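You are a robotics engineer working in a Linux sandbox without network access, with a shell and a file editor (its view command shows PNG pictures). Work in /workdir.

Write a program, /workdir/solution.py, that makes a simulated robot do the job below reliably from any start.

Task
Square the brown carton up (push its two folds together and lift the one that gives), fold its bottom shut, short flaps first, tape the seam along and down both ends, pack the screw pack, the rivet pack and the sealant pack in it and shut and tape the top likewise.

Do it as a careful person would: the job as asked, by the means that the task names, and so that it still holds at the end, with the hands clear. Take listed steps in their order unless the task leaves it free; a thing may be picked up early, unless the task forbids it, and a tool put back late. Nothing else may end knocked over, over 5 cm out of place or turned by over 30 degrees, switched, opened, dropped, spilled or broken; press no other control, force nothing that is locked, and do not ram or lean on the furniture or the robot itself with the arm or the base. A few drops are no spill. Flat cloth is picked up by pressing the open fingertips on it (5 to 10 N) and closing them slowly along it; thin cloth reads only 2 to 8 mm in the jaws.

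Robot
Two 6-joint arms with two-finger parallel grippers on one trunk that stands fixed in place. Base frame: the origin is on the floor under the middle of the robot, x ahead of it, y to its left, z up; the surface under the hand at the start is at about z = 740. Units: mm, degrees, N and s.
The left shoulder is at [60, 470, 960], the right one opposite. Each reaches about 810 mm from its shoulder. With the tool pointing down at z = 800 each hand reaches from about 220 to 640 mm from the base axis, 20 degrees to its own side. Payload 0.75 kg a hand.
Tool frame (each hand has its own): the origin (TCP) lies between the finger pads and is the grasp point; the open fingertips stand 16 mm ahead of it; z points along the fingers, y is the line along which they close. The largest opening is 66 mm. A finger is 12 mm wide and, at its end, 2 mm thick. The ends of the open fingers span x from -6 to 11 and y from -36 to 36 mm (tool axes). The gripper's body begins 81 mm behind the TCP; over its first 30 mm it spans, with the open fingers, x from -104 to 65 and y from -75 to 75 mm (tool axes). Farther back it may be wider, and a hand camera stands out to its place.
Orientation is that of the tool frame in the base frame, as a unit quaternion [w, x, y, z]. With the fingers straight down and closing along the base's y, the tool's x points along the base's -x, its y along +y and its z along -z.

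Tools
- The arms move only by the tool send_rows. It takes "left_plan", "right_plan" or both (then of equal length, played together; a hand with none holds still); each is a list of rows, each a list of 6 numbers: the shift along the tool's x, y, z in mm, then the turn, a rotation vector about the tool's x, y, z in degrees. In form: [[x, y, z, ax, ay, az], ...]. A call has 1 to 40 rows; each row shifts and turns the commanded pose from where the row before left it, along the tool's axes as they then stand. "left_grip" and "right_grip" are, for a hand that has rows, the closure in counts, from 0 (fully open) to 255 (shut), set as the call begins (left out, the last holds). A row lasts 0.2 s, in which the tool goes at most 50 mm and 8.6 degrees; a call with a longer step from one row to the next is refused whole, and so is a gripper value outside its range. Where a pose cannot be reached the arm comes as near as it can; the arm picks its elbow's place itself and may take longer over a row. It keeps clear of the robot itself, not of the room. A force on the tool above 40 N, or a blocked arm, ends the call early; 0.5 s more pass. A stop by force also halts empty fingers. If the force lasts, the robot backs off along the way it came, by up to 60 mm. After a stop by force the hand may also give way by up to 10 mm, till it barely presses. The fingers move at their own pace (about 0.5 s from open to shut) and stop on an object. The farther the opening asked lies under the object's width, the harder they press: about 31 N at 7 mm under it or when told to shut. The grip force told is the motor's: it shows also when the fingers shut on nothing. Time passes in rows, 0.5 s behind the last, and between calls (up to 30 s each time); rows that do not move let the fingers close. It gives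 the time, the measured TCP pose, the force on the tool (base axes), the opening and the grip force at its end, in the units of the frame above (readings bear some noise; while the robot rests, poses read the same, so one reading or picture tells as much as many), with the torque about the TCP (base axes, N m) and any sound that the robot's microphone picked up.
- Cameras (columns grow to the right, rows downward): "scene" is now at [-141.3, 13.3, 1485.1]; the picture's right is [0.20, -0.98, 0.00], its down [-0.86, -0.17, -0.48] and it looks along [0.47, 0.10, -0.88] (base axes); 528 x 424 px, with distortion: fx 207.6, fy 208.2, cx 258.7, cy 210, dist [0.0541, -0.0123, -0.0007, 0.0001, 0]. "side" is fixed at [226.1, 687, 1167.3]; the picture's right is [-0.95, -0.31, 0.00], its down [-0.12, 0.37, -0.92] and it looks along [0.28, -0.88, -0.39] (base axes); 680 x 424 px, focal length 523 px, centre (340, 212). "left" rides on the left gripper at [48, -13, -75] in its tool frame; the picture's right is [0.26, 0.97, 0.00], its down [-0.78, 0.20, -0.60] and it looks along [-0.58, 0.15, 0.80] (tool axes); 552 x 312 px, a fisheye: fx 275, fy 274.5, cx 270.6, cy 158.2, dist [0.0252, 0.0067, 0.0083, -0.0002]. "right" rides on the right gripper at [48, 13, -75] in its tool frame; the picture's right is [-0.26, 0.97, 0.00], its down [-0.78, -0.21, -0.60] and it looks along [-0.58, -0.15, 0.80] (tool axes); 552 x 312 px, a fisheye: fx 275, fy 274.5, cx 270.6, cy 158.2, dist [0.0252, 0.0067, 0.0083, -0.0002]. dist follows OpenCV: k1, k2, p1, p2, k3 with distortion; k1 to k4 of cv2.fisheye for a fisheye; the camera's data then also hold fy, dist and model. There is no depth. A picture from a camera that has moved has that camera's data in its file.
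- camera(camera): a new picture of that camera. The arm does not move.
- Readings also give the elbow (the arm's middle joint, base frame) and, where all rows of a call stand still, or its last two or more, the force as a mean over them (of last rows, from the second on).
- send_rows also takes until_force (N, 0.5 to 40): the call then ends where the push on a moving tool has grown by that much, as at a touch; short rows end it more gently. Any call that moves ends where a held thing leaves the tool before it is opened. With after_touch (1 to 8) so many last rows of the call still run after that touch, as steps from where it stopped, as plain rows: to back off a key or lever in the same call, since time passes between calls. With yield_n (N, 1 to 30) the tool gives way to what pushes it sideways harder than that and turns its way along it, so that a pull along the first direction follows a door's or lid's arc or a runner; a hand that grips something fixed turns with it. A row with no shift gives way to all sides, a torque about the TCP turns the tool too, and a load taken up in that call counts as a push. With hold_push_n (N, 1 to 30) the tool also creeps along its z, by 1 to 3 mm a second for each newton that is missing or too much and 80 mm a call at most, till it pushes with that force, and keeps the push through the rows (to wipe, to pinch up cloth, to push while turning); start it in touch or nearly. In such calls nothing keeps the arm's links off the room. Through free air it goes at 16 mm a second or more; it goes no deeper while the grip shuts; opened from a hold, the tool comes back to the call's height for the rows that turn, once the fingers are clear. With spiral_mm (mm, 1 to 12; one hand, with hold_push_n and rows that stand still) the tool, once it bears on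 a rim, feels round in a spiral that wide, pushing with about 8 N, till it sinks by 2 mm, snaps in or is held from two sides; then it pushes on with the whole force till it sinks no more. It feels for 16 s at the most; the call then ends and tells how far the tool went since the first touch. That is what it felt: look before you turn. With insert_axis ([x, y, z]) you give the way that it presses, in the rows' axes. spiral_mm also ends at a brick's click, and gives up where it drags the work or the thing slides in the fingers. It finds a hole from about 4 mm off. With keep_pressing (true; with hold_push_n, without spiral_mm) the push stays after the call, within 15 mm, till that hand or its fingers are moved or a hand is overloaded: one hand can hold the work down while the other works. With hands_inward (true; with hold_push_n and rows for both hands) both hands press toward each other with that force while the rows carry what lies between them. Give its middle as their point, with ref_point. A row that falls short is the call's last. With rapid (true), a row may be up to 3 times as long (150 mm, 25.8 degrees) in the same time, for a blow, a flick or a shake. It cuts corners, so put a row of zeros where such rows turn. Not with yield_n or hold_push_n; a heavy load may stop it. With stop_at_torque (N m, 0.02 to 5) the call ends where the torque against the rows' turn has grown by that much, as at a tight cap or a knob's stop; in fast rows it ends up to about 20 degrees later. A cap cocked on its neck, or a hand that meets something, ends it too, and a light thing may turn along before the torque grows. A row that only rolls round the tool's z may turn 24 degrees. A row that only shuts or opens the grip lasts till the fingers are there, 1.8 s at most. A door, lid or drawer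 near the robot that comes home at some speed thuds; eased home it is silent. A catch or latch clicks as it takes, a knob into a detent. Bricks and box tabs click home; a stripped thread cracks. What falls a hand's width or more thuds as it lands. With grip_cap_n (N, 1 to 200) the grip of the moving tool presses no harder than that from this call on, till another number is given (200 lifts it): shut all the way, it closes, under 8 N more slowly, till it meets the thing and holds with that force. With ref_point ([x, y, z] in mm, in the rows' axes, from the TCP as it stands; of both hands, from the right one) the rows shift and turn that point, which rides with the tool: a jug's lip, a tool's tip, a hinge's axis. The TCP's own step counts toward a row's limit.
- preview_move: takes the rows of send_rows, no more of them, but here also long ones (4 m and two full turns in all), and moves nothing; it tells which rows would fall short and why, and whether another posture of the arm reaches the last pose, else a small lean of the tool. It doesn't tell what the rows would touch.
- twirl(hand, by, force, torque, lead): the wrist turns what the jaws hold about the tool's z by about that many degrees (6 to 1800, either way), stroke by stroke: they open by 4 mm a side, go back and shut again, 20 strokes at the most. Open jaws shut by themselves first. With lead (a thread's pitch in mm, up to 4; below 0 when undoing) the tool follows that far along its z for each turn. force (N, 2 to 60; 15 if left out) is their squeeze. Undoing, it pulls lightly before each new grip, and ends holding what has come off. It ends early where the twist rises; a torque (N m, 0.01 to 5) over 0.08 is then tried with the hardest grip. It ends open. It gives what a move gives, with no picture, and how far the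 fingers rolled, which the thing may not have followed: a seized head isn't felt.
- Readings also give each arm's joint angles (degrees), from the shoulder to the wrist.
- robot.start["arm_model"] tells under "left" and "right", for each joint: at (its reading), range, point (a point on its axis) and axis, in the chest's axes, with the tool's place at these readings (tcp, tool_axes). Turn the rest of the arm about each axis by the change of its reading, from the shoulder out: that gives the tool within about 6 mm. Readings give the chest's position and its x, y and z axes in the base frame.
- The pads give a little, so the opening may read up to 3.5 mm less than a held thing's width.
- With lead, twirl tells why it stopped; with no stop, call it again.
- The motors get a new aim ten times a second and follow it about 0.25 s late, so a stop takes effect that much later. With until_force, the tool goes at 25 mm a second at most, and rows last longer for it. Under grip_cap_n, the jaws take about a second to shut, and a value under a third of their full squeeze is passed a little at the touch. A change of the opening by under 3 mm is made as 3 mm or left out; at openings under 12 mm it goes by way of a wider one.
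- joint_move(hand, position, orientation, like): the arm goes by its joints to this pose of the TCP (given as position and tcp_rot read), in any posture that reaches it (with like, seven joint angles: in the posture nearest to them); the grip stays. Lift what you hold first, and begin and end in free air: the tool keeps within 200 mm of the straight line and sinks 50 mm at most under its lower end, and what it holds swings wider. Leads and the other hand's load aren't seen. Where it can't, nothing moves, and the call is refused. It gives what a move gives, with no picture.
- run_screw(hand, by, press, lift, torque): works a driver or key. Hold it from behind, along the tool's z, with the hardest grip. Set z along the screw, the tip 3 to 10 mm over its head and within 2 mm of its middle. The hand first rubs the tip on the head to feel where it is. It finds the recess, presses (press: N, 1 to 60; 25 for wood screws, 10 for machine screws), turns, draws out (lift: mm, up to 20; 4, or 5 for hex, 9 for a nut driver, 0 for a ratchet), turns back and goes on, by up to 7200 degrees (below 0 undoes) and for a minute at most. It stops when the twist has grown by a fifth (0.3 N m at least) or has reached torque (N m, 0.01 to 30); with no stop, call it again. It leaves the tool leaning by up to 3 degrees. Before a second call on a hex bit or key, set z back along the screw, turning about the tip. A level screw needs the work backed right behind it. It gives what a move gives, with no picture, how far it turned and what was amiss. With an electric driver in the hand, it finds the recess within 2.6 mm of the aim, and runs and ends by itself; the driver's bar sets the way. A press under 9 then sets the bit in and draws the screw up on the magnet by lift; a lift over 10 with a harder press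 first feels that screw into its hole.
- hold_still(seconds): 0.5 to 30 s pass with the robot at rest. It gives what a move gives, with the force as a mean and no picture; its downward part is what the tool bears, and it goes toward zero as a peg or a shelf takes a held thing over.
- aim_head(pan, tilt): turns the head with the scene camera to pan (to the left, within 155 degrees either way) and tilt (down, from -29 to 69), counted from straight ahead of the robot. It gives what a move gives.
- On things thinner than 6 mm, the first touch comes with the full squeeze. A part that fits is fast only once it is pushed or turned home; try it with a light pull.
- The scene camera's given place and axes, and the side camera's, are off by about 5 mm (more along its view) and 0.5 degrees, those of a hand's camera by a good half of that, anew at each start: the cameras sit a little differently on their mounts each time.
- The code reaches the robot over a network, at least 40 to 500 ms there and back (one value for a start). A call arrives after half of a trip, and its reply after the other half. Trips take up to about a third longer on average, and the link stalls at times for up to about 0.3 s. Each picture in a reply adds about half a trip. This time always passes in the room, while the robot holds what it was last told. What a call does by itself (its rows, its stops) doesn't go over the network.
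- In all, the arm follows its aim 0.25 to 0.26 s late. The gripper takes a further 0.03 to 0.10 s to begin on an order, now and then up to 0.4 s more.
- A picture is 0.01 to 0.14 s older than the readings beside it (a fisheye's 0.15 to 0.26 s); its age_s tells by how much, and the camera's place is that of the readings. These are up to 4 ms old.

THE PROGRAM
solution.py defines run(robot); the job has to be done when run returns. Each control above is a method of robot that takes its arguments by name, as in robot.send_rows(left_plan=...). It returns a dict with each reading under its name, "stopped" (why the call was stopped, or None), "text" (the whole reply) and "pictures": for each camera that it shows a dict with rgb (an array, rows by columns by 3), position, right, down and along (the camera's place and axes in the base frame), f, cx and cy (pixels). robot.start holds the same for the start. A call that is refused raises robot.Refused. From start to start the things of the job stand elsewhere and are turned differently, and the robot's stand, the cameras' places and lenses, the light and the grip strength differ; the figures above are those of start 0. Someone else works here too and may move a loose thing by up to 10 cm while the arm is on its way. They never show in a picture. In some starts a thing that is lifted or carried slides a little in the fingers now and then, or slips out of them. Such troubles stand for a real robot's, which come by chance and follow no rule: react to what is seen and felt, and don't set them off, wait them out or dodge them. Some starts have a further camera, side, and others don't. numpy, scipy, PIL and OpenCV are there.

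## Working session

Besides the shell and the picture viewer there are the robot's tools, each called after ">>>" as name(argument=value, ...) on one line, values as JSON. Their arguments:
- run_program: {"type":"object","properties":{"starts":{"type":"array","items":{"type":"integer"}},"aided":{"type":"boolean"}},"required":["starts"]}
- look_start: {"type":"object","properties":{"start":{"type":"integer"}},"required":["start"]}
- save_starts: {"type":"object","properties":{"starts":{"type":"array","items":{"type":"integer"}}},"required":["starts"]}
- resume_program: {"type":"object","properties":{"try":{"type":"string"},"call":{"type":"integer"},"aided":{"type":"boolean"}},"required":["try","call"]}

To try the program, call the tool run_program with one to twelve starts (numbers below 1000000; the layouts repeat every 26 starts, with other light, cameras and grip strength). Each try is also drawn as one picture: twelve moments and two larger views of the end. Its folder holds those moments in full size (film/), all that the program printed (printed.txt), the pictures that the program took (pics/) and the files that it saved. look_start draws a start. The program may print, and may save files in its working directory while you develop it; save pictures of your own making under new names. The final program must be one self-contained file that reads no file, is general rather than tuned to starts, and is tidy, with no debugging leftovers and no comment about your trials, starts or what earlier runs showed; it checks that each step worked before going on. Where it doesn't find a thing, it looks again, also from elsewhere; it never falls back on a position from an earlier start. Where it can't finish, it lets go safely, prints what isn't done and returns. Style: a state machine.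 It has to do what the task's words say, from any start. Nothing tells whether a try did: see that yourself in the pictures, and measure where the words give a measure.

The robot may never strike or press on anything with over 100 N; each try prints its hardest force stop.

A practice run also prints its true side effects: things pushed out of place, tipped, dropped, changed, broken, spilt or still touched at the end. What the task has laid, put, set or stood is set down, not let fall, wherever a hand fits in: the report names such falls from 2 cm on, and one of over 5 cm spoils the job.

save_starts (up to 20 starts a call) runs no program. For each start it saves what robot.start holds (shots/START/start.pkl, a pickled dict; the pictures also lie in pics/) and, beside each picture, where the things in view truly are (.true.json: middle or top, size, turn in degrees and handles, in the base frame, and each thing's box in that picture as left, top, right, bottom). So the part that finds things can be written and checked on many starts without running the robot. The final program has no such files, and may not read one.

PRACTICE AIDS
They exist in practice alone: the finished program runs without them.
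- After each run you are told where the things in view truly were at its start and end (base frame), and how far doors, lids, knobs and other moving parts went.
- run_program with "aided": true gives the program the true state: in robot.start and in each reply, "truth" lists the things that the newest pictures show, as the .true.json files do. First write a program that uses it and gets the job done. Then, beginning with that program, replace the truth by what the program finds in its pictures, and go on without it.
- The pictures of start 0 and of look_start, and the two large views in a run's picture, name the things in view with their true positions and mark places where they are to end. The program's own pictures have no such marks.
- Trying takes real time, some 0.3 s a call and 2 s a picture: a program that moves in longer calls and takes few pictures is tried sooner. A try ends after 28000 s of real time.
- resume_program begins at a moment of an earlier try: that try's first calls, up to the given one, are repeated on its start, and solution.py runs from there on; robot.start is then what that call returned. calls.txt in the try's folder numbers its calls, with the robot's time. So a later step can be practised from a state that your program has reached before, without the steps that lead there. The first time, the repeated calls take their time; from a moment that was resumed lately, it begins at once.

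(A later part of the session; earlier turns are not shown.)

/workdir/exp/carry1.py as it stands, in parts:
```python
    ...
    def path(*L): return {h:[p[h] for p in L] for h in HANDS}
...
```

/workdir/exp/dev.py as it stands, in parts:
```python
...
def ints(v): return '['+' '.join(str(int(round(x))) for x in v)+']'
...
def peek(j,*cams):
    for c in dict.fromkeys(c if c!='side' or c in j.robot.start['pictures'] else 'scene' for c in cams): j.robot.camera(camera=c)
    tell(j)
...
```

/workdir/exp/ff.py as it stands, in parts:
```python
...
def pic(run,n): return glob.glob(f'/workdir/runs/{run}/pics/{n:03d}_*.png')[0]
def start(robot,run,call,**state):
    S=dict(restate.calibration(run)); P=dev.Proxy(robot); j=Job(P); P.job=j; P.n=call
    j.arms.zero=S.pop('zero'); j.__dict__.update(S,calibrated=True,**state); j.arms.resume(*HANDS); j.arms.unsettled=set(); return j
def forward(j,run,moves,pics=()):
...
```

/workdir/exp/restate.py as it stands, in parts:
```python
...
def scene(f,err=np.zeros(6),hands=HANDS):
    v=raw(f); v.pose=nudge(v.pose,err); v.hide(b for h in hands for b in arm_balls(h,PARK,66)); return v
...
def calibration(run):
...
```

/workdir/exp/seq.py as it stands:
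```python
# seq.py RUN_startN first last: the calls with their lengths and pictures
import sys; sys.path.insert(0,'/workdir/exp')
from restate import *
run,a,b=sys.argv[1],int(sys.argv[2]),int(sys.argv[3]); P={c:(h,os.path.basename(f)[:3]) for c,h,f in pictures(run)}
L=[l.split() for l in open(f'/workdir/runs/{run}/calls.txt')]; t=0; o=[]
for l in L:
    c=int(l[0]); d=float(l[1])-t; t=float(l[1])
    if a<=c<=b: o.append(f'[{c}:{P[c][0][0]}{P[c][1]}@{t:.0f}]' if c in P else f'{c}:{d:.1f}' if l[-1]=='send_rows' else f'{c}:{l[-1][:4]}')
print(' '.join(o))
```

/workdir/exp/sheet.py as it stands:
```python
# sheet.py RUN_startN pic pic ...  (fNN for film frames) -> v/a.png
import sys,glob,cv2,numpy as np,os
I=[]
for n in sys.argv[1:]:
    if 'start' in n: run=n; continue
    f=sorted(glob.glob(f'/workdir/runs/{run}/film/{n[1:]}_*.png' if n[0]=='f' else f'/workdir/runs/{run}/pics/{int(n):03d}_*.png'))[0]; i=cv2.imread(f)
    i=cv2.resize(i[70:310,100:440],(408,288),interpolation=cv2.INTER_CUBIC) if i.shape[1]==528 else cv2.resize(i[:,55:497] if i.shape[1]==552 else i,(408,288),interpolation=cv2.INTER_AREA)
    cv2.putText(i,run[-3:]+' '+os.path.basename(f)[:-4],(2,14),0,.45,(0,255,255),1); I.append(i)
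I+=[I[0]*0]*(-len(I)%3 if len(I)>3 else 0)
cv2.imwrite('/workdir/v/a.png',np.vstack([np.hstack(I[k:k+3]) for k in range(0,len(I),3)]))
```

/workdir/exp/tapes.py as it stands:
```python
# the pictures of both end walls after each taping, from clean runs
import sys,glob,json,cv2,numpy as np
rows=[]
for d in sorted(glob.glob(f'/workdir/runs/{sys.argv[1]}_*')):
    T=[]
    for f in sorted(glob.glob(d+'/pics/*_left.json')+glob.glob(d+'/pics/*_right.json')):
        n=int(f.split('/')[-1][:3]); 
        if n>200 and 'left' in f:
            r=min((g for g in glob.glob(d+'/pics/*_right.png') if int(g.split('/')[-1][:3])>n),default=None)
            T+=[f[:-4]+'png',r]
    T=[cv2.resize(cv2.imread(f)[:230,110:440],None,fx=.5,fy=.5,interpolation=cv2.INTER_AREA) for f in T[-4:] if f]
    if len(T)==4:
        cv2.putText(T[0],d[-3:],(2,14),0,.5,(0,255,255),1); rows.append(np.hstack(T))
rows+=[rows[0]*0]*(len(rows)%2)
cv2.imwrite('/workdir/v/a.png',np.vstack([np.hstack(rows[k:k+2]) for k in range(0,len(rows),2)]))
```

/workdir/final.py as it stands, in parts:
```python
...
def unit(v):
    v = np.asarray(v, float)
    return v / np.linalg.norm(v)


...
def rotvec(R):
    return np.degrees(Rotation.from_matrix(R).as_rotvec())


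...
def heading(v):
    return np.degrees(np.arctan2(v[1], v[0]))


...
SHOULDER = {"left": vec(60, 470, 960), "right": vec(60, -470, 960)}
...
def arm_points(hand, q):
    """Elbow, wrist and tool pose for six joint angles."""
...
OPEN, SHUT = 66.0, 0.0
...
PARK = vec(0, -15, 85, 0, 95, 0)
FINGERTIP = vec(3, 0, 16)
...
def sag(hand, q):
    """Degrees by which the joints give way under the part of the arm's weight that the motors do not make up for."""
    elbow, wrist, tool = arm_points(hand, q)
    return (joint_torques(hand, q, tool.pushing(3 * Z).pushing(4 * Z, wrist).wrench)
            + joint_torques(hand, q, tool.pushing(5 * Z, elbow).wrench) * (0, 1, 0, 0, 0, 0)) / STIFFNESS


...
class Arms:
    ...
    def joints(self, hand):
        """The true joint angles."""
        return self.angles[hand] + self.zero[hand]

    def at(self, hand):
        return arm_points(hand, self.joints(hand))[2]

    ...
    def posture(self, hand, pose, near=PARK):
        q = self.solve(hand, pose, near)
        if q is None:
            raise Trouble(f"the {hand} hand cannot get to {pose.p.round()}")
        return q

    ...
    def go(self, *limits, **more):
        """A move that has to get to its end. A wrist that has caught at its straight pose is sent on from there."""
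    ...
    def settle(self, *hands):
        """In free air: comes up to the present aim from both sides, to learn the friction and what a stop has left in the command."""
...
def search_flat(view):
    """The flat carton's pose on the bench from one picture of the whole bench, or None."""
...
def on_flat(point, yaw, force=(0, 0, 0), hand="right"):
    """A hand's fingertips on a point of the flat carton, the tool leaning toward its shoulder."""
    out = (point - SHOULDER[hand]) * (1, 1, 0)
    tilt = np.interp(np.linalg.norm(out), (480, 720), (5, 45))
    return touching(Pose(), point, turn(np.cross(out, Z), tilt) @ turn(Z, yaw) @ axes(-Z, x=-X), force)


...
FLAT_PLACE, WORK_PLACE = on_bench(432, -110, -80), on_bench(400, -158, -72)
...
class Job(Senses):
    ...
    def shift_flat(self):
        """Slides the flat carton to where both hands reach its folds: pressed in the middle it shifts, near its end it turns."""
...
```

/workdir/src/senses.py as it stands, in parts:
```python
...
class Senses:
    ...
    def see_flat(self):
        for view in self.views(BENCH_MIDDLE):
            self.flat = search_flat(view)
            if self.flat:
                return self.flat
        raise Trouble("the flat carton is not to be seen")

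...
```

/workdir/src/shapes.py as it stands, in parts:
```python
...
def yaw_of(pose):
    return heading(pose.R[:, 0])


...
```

```bash
cd /workdir && cmp solution.py final_144.py && echo same; python3 exp/tapes.py 144 && cp v/a.png v/b.png; python3 exp/seq.py 144_start322 60 207; cat runs/144_start322/printed.txt; ls runs/144_start322/film
```

```text
same
60:2.2 61:2.9 62:3.2 63:1.4 64:1.2 65:1.0 66:1.5 67:5.4 [68:s084@119] [69:s085@120] [70:s086@121] 71:4.6 72:1.6 73:hold [74:l091@129] 75:1.4 76:hold [77:l094@131] 78:1.2 79:1.3 80:0.8 81:2.6 82:2.9 83:2.8 84:1.4 85:1.1 86:0.8 87:1.5 88:4.6 [89:s108@152] [90:s109@154] [91:s110@155] 92:5.1 93:1.7 94:hold [95:l114@163] 96:1.7 97:hold [98:l118@166] 99:1.3 100:1.2 101:0.8 102:2.7 103:2.8 104:2.9 105:1.0 106:3.1 107:3.2 108:1.4 109:1.5 [110:s132@188] [111:s133@189] [112:s134@190] 113:5.4 114:1.6 115:hold [116:l138@199] 117:1.4 118:hold [119:l142@202] 120:1.3 121:1.2 122:0.9 123:2.7 124:2.8 125:2.7 126:1.4 127:1.0 128:1.0 129:1.5 130:3.6 [131:s155@222] [132:s156@223] [133:s157@225] [134:s158@226] [135:s159@227] [136:s160@227] 137:3.6 138:2.4 139:4.7 140:3.4 [141:s166@241] [142:s167@242] 143:3.8 144:2.4 145:4.1 146:3.4 [147:s173@255] [148:s174@256] 149:3.7 150:2.5 151:3.8 152:3.5 [153:s180@269] [154:s181@270] 155:3.8 156:2.5 157:3.8 158:3.5 [159:s186@283] [160:s187@284] 161:3.8 162:2.4 163:3.0 164:3.5 [165:s192@296] [166:s193@297] 167:3.6 168:2.5 169:3.0 170:3.6 [171:s198@310] [172:s199@310] 173:3.7 174:2.5 175:3.0 176:3.5 [177:s204@323] [178:s205@323] 179:3.7 180:2.5 181:3.0 182:3.5 [183:s210@336] [184:s211@336] 185:3.7 186:2.4 187:3.3 188:3.4 [189:s216@349] [190:s217@350] 191:3.8 192:2.4 193:3.0 194:3.5 [195:s222@362] [196:s223@363] 197:3.8 198:2.5 199:3.0 200:3.5 [201:s228@376] [202:s229@376] 203:4.1 204:2.4 205:3.1 206:3.4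 207:1.3
clear_bench: an arm was stopped on its way
Not done: squaring the carton up, shutting and taping its bottom, packing the screw pack, packing the rivet pack, packing the sealant pack, shutting and taping its top
00_0s.png
01_41s.png
02_91s.png
03_128s.png
04_185s.png
05_225s.png
06_255s.png
07_270s.png
08_297s.png
09_323s.png
10_362s.png
11_390s.png
```

View /workdir/v/b.png

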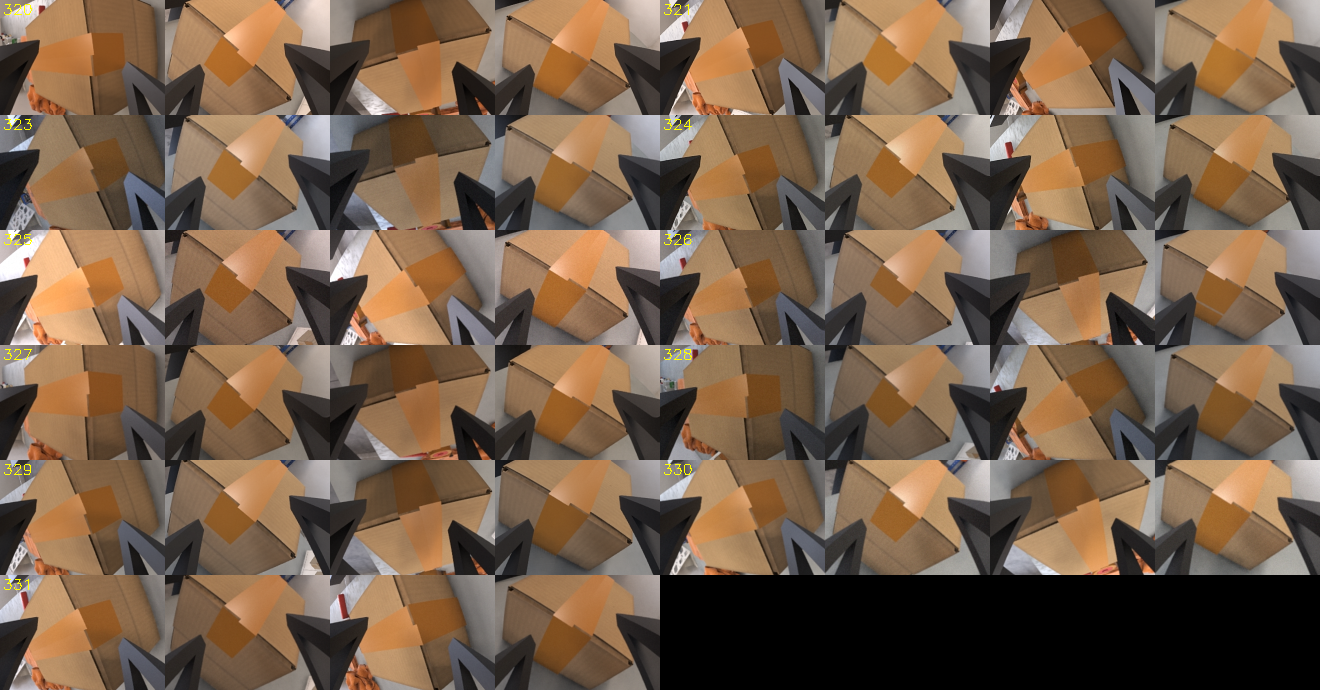

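View /workdir/runs/144_start322/film.png

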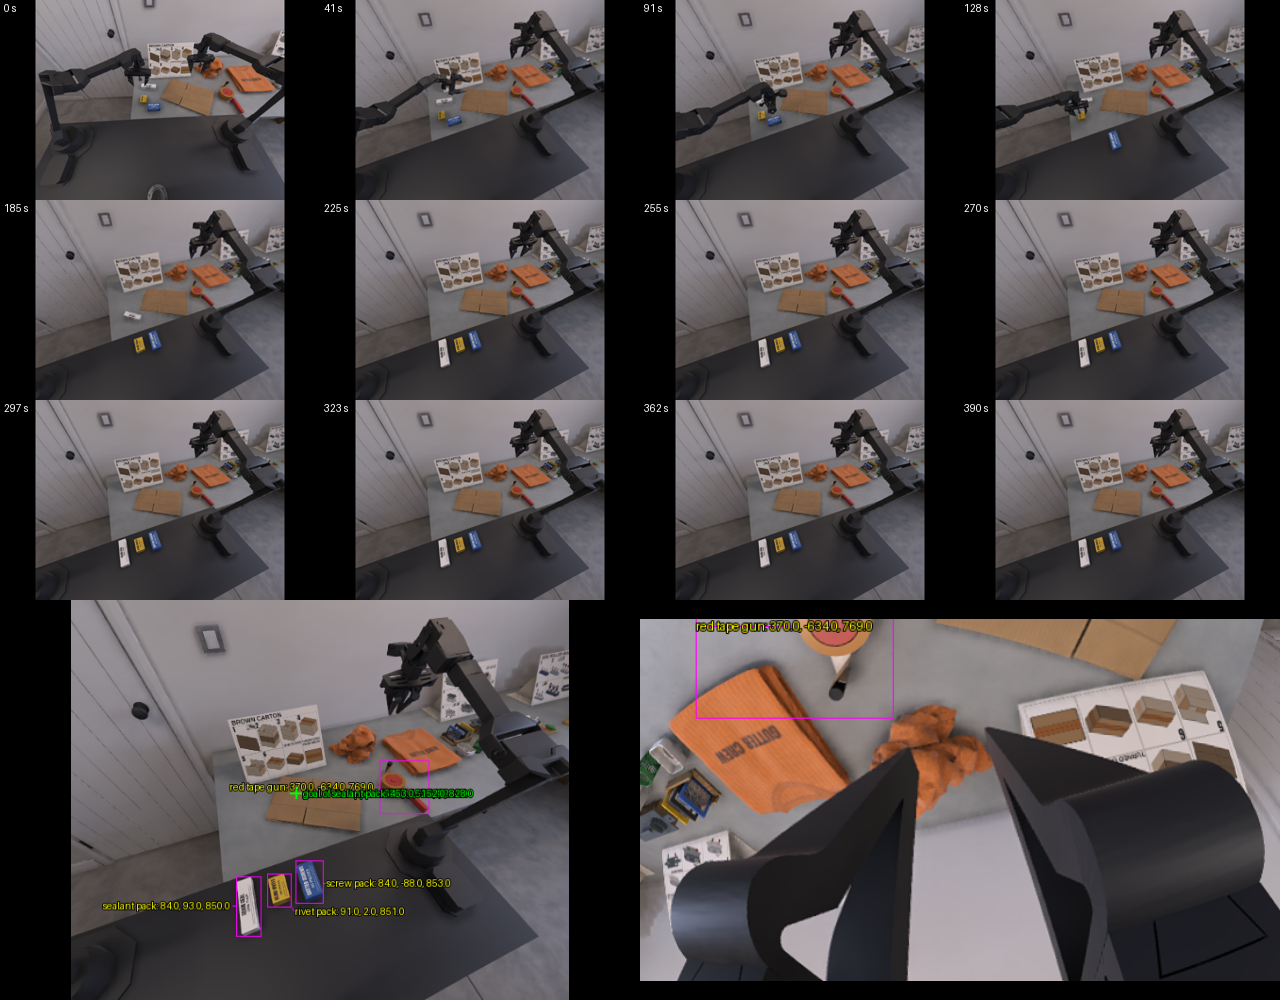

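```bash
cd /workdir && cat > /tmp/f322.py <<'EOF'
import sys,time; sys.path.insert(0,'/workdir/exp')
from restate import *
run='144_start322'; S=calibration(run); pic=lambda n: glob.glob(f'/workdir/runs/{run}/pics/{n:03d}_*.png')[0]
print(S['zero'],S['scene_error'])
for n in (158,166,173,180,186,192,198,216,228):
    v=scene(pic(n),S['scene_error']); f=search_flat(v); print(n,ints([*f.p[:2],yaw_of(f)]),'shift',ints((FLAT_PLACE@(100,0,0)-f@(100,0,0))[:2]), 'press at',ints(f@(75,0,14)),ints(f@(240,0,14)))
EOF
python3 /tmp/f322.py; python3 exp/sheet.py 144_start322 158 166 173 180 186 228; python3 exp/seq.py 144_start322 40 62
```

```text
errors [0.5 0.3 0.4 0.3 0.4 0.3 0.4 0.4 0.6 0.2 0.3 0.2]
{'left': array([-0.9, -0.1,  0.5,  0.1,  3.2,  1.4]), 'right': array([ 1. ,  0.2, -0. , -0.9, -0.5,  1.7])} [ 0.7  0.9 -0.   0.1  0.  -0.3]
158 [468 -226 -118] shift [29 106] press at [432 -292 754] [354 -438 754]
166 [473 -212 -118] shift [23 91] press at [438 -278 754] [360 -423 754]
173 [475 -207 -118] shift [21 87] press at [440 -273 754] [361 -418 754]
180 [481 -197 -119] shift [16 76] press at [445 -262 754] [366 -407 754]
186 [489 -177 -119] shift [9 55] press at [453 -242 754] [372 -386 754]
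192 [489 -175 -119] shift [9 54] press at [453 -240 754] [373 -384 754]
198 [490 -173 -119] shift [8 52] press at [453 -238 754] [373 -382 754]
216 [490 -170 -119] shift [7 49] press at [454 -236 754] [374 -380 754]
228 [491 -169 -119] shift [7 48] press at [454 -235 754] [375 -379 754]
40:hold [41:r050@72] 42:3.8 43:hold [44:r054@76] 45:4.4 [46:s057@82] [47:s058@82] [48:s059@84] [49:s060@85] 50:5.6 51:1.6 52:hold [53:l065@94] 54:1.5 55:hold [56:l069@96] 57:1.3 58:1.3 59:0.8 60:2.2 61:2.9 62:3.2
```

View /workdir/v/a.png

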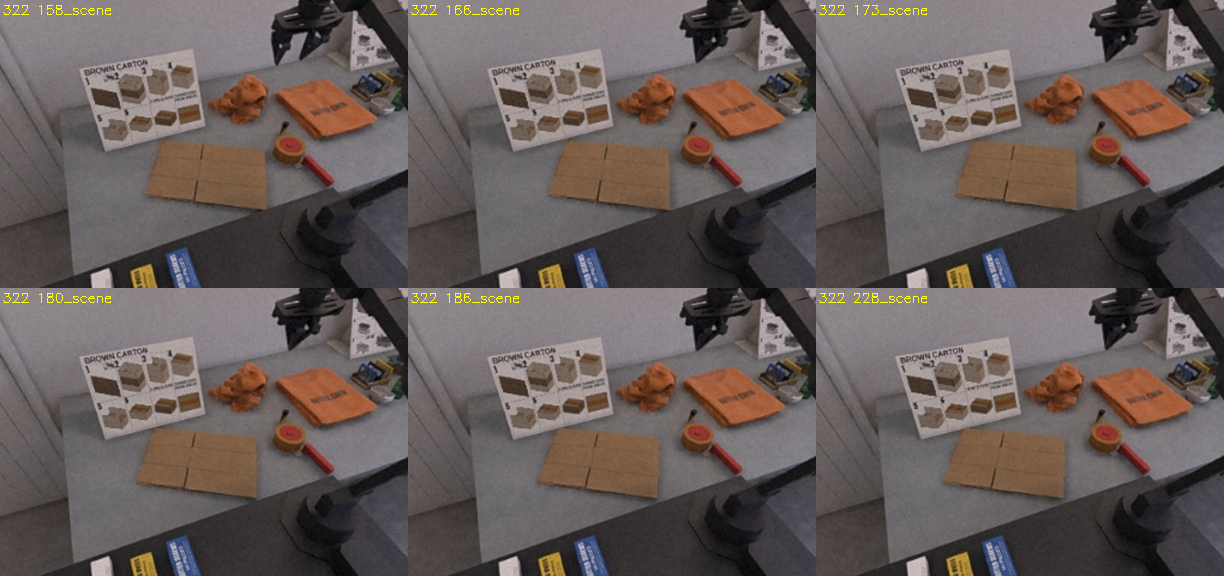

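```bash
cd /workdir && cat >> exp/ff.py <<'EOF'
def at322(robot):
    "call 138: the right hand presses on the flat for its first slide"
    run='144_start322'; j=start(robot,run,138); arms=j.arms
    flat=j.flat=search_flat(restate.scene(pic(run,158),j.scene_error))
    shift=FLAT_PLACE@(100,0,0)-flat@(100,0,0); way=[flat@(75,0,14)+s*(shift+8*unit(shift)) for s in np.linspace(0,1,5)]
    yaws=heading(np.mean(way,0)-SHOULDER['right'])+np.linspace(-.5,.5,5)*40
    arms.goal['right']=PARK.copy(); forward(j,run,2)
    arms.go(42,grip=dict(right=SHUT),right=arms.posture('right',on_flat(way[0]+55*Z,yaws[0])))
    arms.go(8,right=[on_flat(way[0],yaws[0],-f*Z) for f in (0,4,8)])
    return j,arms,way,yaws
EOF
cat > solution.py <<'EOF'
import sys; sys.path.insert(0,'/workdir/exp')
from ff import *
def run(robot):
    j,arms,way,yaws=at322(robot)
    def tip(t): log('>>',t,'tip',(arms.at('right')@FINGERTIP).round(1),'way0',way[0].round(1),'F',arms.force['right'],'dq',arms.joints('right')-arms.goal['right'])
    tip('pressing'); peek(j,'right')
    for f in (12,16): arms.go(8,right=on_flat(way[0],yaws[0],-f*Z)); tip(f)
    arms.go(20,right=on_flat(way[0]+55*Z,yaws[0])); tip('hover')
    arms.unsettled={'right'}; arms.settle('right'); q=arms.goal['right']
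    planned=arm_points('right',q+arms.drift['right']*arms.friction['right']+sag('right',q)-arms.zero['right'])[2]
    log('command offset',arms.command['right'].p-planned.p,rotvec(arms.command['right'].R@planned.R.T),'friction',arms.friction['right'])
    for f in (0,4,8): arms.go(8,right=on_flat(way[0],yaws[0],-f*Z)); tip(f)
    arms.go(42,right=[on_flat(way[0]+75*Z,yaws[0]),PARK])
    for k in range(2): j.shift_flat()
    j.see_flat(); log('flat',ints([*j.flat.p,yaw_of(j.flat)]))
EOF
python3 exp/seq.py 144_start328 300 560 | cut -c1-2600
```

```text
300:3.9 301:hold [302:l341@700] 303:3.5 304:3.2 305:hold [306:r345@708] 307:3.3 [308:s347@712] 309:3.8 310:1.9 311:4.1 312:4.5 313:2.2 314:4.1 315:4.6 [316:s355@737] [317:s356@738] 318:6.7 319:2.3 320:hold [321:r360@748] 322:1.6 323:hold [324:r363@751] 325:1.5 326:1.3 327:2.2 328:3.7 329:hold [330:r369@761] 331:6.9 332:5.3 333:2.3 334:hold [335:r375@777] 336:3.7 337:1.9 338:1.0 339:1.3 340:1.3 341:1.4 342:8.7 343:4.9 344:3.4 345:2.7 346:4.1 347:8.8 348:1.1 349:0.9 350:1.0 351:0.9 352:0.9 353:0.9 354:1.0 355:1.0 356:0.9 357:0.9 358:1.0 359:1.0 360:0.9 361:1.9 362:8.0 363:3.3 364:4.3 365:3.0 366:hold [367:r408@855] 368:2.2 369:2.1 370:1.6 371:1.5 372:8.3 373:1.8 374:3.7 [375:s417@876] [376:s418@877] 377:3.2 378:2.4 379:hold [380:r422@884] 381:1.6 382:hold [383:r425@887] 384:1.6 385:1.3 386:2.1 387:3.8 388:3.9 389:hold [390:r432@902] 391:7.3 392:5.8 393:1.3 394:7.0 [395:s437@923] 396:2.2 [397:s439@926] [398:s440@927] [399:s441@928] 400:3.9 401:hold [402:l444@933] 403:3.5 404:3.3 405:hold [406:r448@941] 407:3.3 [408:s450@945] 409:8.4 410:1.7 411:2.3 412:6.4 413:2.6 [414:s456@966] 415:5.0 416:1.7 417:2.1 418:6.4 419:2.5 [420:s462@984] 421:8.1 [422:s464@992] [423:s465@994] [424:s466@995] [425:s467@997] 426:6.6 427:1.1 428:hold [429:r471@1006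] 430:1.7 431:hold [432:r474@1009] 433:1.4 434:1.3 435:2.3 436:2.2 437:1.9 [438:s480@1018] 439:8.4 440:3.6 441:1.1 442:1.9 443:3.0 444:3.1 [445:s487@1040] 446:3.0 447:hold [448:r490@1044] 449:2.9 [450:s492@1047] [451:s493@1049] [452:s494@1051] 453:6.5 454:1.2 455:hold [456:r498@1060] 457:1.6 458:hold [459:r501@1063] 460:1.4 461:1.4 462:2.3 463:2.1 464:2.4 [465:s507@1073] 466:3.5 467:3.5 468:1.1 469:1.6 470:2.9 471:4.2 [472:s514@1090] 473:3.1 474:hold [475:r517@1094] 476:2.9 [477:s519@1098] [478:s520@1099] 479:6.3 480:1.2 481:hold [482:r524@1108] 483:1.7 484:hold [485:r527@1111] 486:1.4 487:1.3 488:1.0 489:2.7 490:2.1 491:3.0 [492:s534@1123] 493:8.4 494:3.6 495:1.2 496:1.7 497:2.9 498:3.2 [499:s541@1144] 500:3.0 501:hold [502:r544@1149] 503:2.9 [504:s546@1152] 505:4.8 506:2.5 507:5.0 508:2.9 [509:s551@1167] [510:s552@1168] 511:2.4 512:3.2 513:4.7 514:1.0 515:1.9 516:1.7 517:1.4 518:2.1 519:3.3 520:7.8 521:1.6 522:1.1 523:2.3 524:2.7 525:4.2 526:4.5 [527:s569@1214] [528:s570@1214] 529:6.9 530:1.5 531:1.5 532:2.4 533:hold [534:r576@1228] 535:1.6 536:hold [537:r579@1231] 538:1.5 539:1.3 540:2.3 541:3.8 542:hold [543:r585@1241] 544:6.8 545:5.4 546:2.3 547:hold [548:r590@1257] 549:3.6 550:1.1 551:5.1 552:3.6 553:3.7 554:1.5 555:1.6 556:2.9 557:hold [558:r601@1282] 559:3.3 560:8.7
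```

View /workdir/runs/144_start328/film.png

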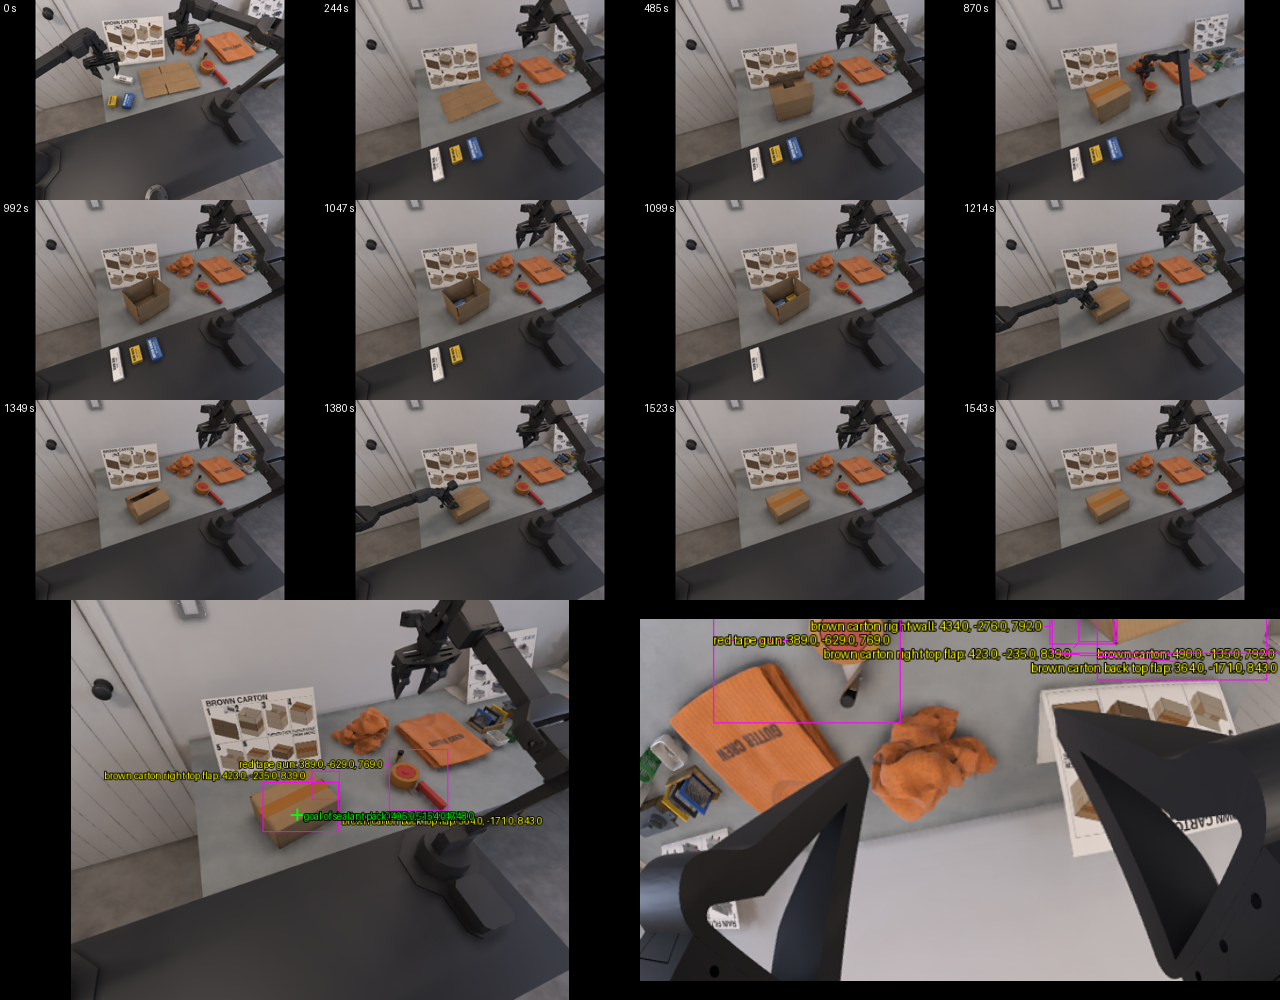

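>>> resume_program(try="144_start322", call=138)

```text
start 322: the program ran to its end; ended at 277 s after 23 calls; force stops 0; side effects: parcel screws is still touched; parcel rivets is still touched; parcel sealant is still touched; picture: runs/145_start322/film.png
truly, at the start (base frame, mm): brown carton middle [469.0, -230.0, 742.0], turned -119.0 degrees; screw pack middle [309.0, 0.0, 760.0], turned -179.0 degrees; brown carton inside top [430.0, -209.0, 828.0], turned -119.0 degrees; rivet pack middle [390.0, 85.0, 758.0], turned -95.0 degrees; sealant pack middle [537.0, 41.0, 757.0], turned -8.0 degrees; brown carton back wall middle [387.0, -379.0, 752.0], turned to 178.0 degrees (shut 90.0, open 0.0); brown carton back bottom flap middle [305.0, -334.0, 752.0], turned to 0.0 degrees (shut 90.0, open 0.0); brown carton left wall middle [486.0, -200.0, 749.0], turned to 2.0 degrees (shut 90.0, open 0.0); brown carton front bottom flap middle [386.0, -185.0, 742.0], turned to 0.0 degrees (shut 90.0, open 0.0); brown carton left bottom flap middle [407.0, -156.0, 749.0], turned to 0.0 degrees (shut 90.0, open 0.0); brown carton back top flap middle [469.0, -425.0, 752.0], turned to 0.0 degrees (shut 90.0, open 0.0); brown carton right bottom flap middle [291.0, -367.0, 745.0], turned to -0.0 degrees (shut 90.0, open 0.0); brown carton front top flap middle [551.0, -276.0, 742.0], turned to 0.0 degrees (shut 90.0, open 0.0); brown carton left top flap middle [564.0, -243.0, 749.0], turned to 0.0 degrees (shut 90.0, open 0.0); carton leaflet middle [760.0, -178.0, 873.0], turned -89.0 degrees; red tape gun middle [370.0, -634.0, 769.0], turned 5.0 degrees
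truly, at the end (base frame, mm): brown carton middle [488.0, -108.0, 742.0], turned -90.0 degrees; screw pack middle [84.0, -88.0, 853.0], turned -90.0 degrees; brown carton inside top [444.0, -108.0, 829.0], turned -90.0 degrees; rivet pack middle [91.0, 2.0, 851.0], turned -90.0 degrees; sealant pack middle [84.0, 93.0, 850.0], turned -91.0 degrees; red tape gun middle [370.0, -634.0, 769.0], turned 5.0 degrees
truly, parts that move: brown carton back wall turns from 90 (shut) to 0 (open) degrees: 178 at the start, 178 to 178 on the way, 178 at the end; brown carton back bottom flap turns from 90 (shut) to 0 (open) degrees: 0 at the start, 0 to 0 on the way, 0 at the end; brown carton left wall turns from 90 (shut) to 0 (open) degrees: 2 at the start, 2 to 2 on the way, 2 at the end; brown carton front bottom flap turns from 90 (shut) to 0 (open) degrees: 0 at the start, 0 to 0 on the way, 0 at the end; brown carton left bottom flap turns from 90 (shut) to 0 (open) degrees: 0 at the start, 0 to 0 on the way, 0 at the end; brown carton back top flap turns from 90 (shut) to 0 (open) degrees: 0 at the start, 0 to 0 on the way, 0 at the end; brown carton right bottom flap turns from 90 (shut) to 0 (open) degrees: -0 at the start, -0 to -0 on the way, 0 at the end; brown carton front top flap turns from 90 (shut) to 0 (open) degrees: 0 at the start, -0.1 to 0 on the way, -0.1 at the end
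```

```bash
cd /workdir; cut -c1-200 runs/145_start322/log.txt | grep -a -v 'truth@' | head -60
```

```text
-- now for real
>> pressing tip [ 430.  -290.6  751.9] way0 [ 432.4 -292.2  754. ] F [ 2.3 -0.8  7.2] dq [ 0.3  0.2  0.3  0.1 -0.4  0.1]
#140 t234 R[432 -291 768] e[-2 1 -2] a0 F[2 -1 10] w0
>> 12 tip [ 430.1 -290.7  751.9] way0 [ 432.4 -292.2  754. ] F [ 1.5 -1.   9.5] dq [ 0.3  0.2  0.3  0.  -0.4  0.2]
#141 t235 R[432 -291 768] e[-2 1 -2] a0 F[2 -1 12] w0
>> 16 tip [ 430.1 -290.7  751.9] way0 [ 432.4 -292.2  754. ] F [ 1.8 -0.6 12.5] dq [ 0.3  0.2  0.3  0.  -0.4  0.2]
#142 t236 R[433 -289 829] e[-1 3 3] a0 F[0 -1 -2] w0
>> hover tip [ 431.2 -288.8  812.4] way0 [ 432.4 -292.2  754. ] F [-0.1 -0.9 -2.4] dq [ 0.4 -0.4 -0.1  0.2  0.4  0.2]
#143 t238 R[436 -289 831] e[2 3 6] a1 F[-4 -2 1] w0
#144 t239 R[433 -289 830] e[-1 3 5] a1 F[5 2 -4] w0
command offset [-0.8  3.1  4.9] [ 0.3 -0.4  0.5] friction [0.2 0.7 0.4 0.3 0.3 0.3]
#145 t241 R[433 -289 771] e[-1 3 0] a0 F[1 1 2] w0
>> 0 tip [ 431.9 -289.4  754.5] way0 [ 432.4 -292.2  754. ] F [1.  0.9 2.2] dq [ 0.3 -0.1  0.2  0.2 -0.5  0.3]
#146 t242 R[433 -290 769] e[-1 3 -2] a0 F[0 0 4] w0
>> 4 tip [ 431.6 -289.5  752.4] way0 [ 432.4 -292.2  754. ] F [0.3 0.2 4.1] dq [ 0.3  0.2  0.2  0.2 -0.7  0.5]
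#147 t243 R[433 -290 769] e[-1 3 -2] a0 F[-1 0 8] w0
>> 8 tip [ 431.6 -289.5  752.4] way0 [ 432.4 -292.2  754. ] F [-0.7  0.   7.7] dq [ 0.3  0.2  0.2  0.2 -0.7  0.5]
#148 t246 R[372 -467 1177] e[-2 3 2] a1 F[-1 1 -3] w0
      gun [373 -630 6 0 64]
[ 33.  107.9   0. ] 38.06205712721916
#151 t251 R[430 -292 827] e[0 2 2] a0 F[1 1 3] w0
#152 t254 R[428 -293 768] e[-1 2 -2] a1 F[1 -1 12] w0
#153 t259 R[463 -178 787] e[-1 0 -1] a0 F[1 1 -4] w0
#154 t262 R[372 -469 1173] e[-2 1 -2] a1 F[0 0 -3] w0
      gun [373 -631 5 0 64]
[-9.2  2.3  0. ] 31.825438735886394
#157 t267 R[409 -341 826] e[1 0 0] a0 F[1 0 2] w0
#158 t270 R[406 -342 764] e[-2 -1 -6] a1 F[2 -1 3] w0
#159 t274 R[492 -342 784] e[-2 3 0] a0 F[0 0 -4] w0
#160 t277 R[370 -466 1177] e[-4 4 2] a1 F[0 1 -3] w0
flat [486 -103 740 -89]
```

```bash
cd /workdir && python3 exp/seq.py 144_start328 150 300 | cut -c1-1700; python3 exp/seq.py 144_start329 150 200 | cut -c1-600
```

```text
150:3.4 151:2.1 152:3.9 [153:s182@312] 154:5.0 155:2.5 156:2.4 157:1.5 158:5.7 159:1.5 160:1.8 161:4.7 [162:s192@338] 163:7.1 164:2.4 165:1.7 166:7.6 167:1.9 [168:s199@358] 169:3.5 170:2.5 171:5.4 172:2.8 [173:s204@373] 174:3.6 175:1.5 176:1.3 177:1.7 178:6.0 179:2.5 180:5.5 181:2.7 [182:s214@398] 183:1.6 184:1.6 [185:s217@401] 186:2.6 187:3.1 188:4.4 189:1.5 190:1.9 191:1.7 192:1.6 193:2.1 194:3.4 195:7.7 196:9.0 197:1.3 198:1.6 199:1.1 200:2.3 201:2.8 202:4.1 203:4.3 [204:s238@458] 205:aim_ [206:s240@460] 207:aim_ 208:2.8 209:hold [210:r244@466] 211:2.7 212:1.8 213:1.5 214:1.5 215:2.8 216:4.1 217:1.6 218:1.5 [219:s253@483] [220:s254@484] 221:4.8 222:5.0 223:4.8 224:1.7 225:3.9 [226:s260@505] 227:7.6 228:3.1 229:4.2 230:1.9 231:1.8 232:1.5 233:2.3 234:3.4 235:7.7 236:1.6 237:1.1 238:2.3 239:2.9 240:4.1 241:4.3 [242:s277@555] [243:s278@556] 244:6.9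 245:2.3 246:hold [247:r282@566] 248:1.6 249:hold [250:r285@569] 251:1.4 252:1.3 253:2.2 254:3.7 255:hold [256:r291@579] 257:6.9 258:5.3 259:2.4 260:hold [261:r297@595] 262:3.7 263:1.7 264:0.9 265:1.4 266:1.3 267:1.3 268:8.7 269:4.7 270:3.4 271:2.7 272:4.1 273:8.8 274:1.1 275:0.9 276:1.1 277:0.9 278:0.9 279:1.0 280:1.0 281:0.9 282:0.9 283:0.9 284:1.0 285:0.9 286:1.0 287:1.9 288:8.0 289:3.1 290:4.4 291:3.0 292:hold [293:r331@672] 294:7.7 295:5.5 296:1.3 297:6.6 [298:s337@694] [299:s338@695] 300:3.9
150:8.9 151:3.4 152:2.5 153:4.0 [154:s185@332] 155:5.4 156:2.6 157:2.2 158:1.6 159:6.4 160:1.7 161:1.5 162:4.8 [163:s195@359] 164:7.3 165:2.4 166:1.9 167:7.9 168:2.0 [169:s202@381] 170:3.7 171:2.6 172:5.6 173:2.8 [174:s207@396] 175:3.4 176:1.8 177:1.4 178:1.9 179:6.0 180:2.6 181:5.5 182:2.8 [183:s217@422] 184:1.8 185:1.6 [186:s220@426] 187:2.9 188:3.2 189:4.7 190:2.1 191:1.8 192:1.3 193:2.2 194:3.7 195:7.8 196:1.7 197:1.2 198:2.5 199:2.8 200:4.2
```

```bash
cd /workdir && python3 exp/sheet.py 144_start328 217 238 244 253 260 277 341 345 590
```

```text
(no output)
```

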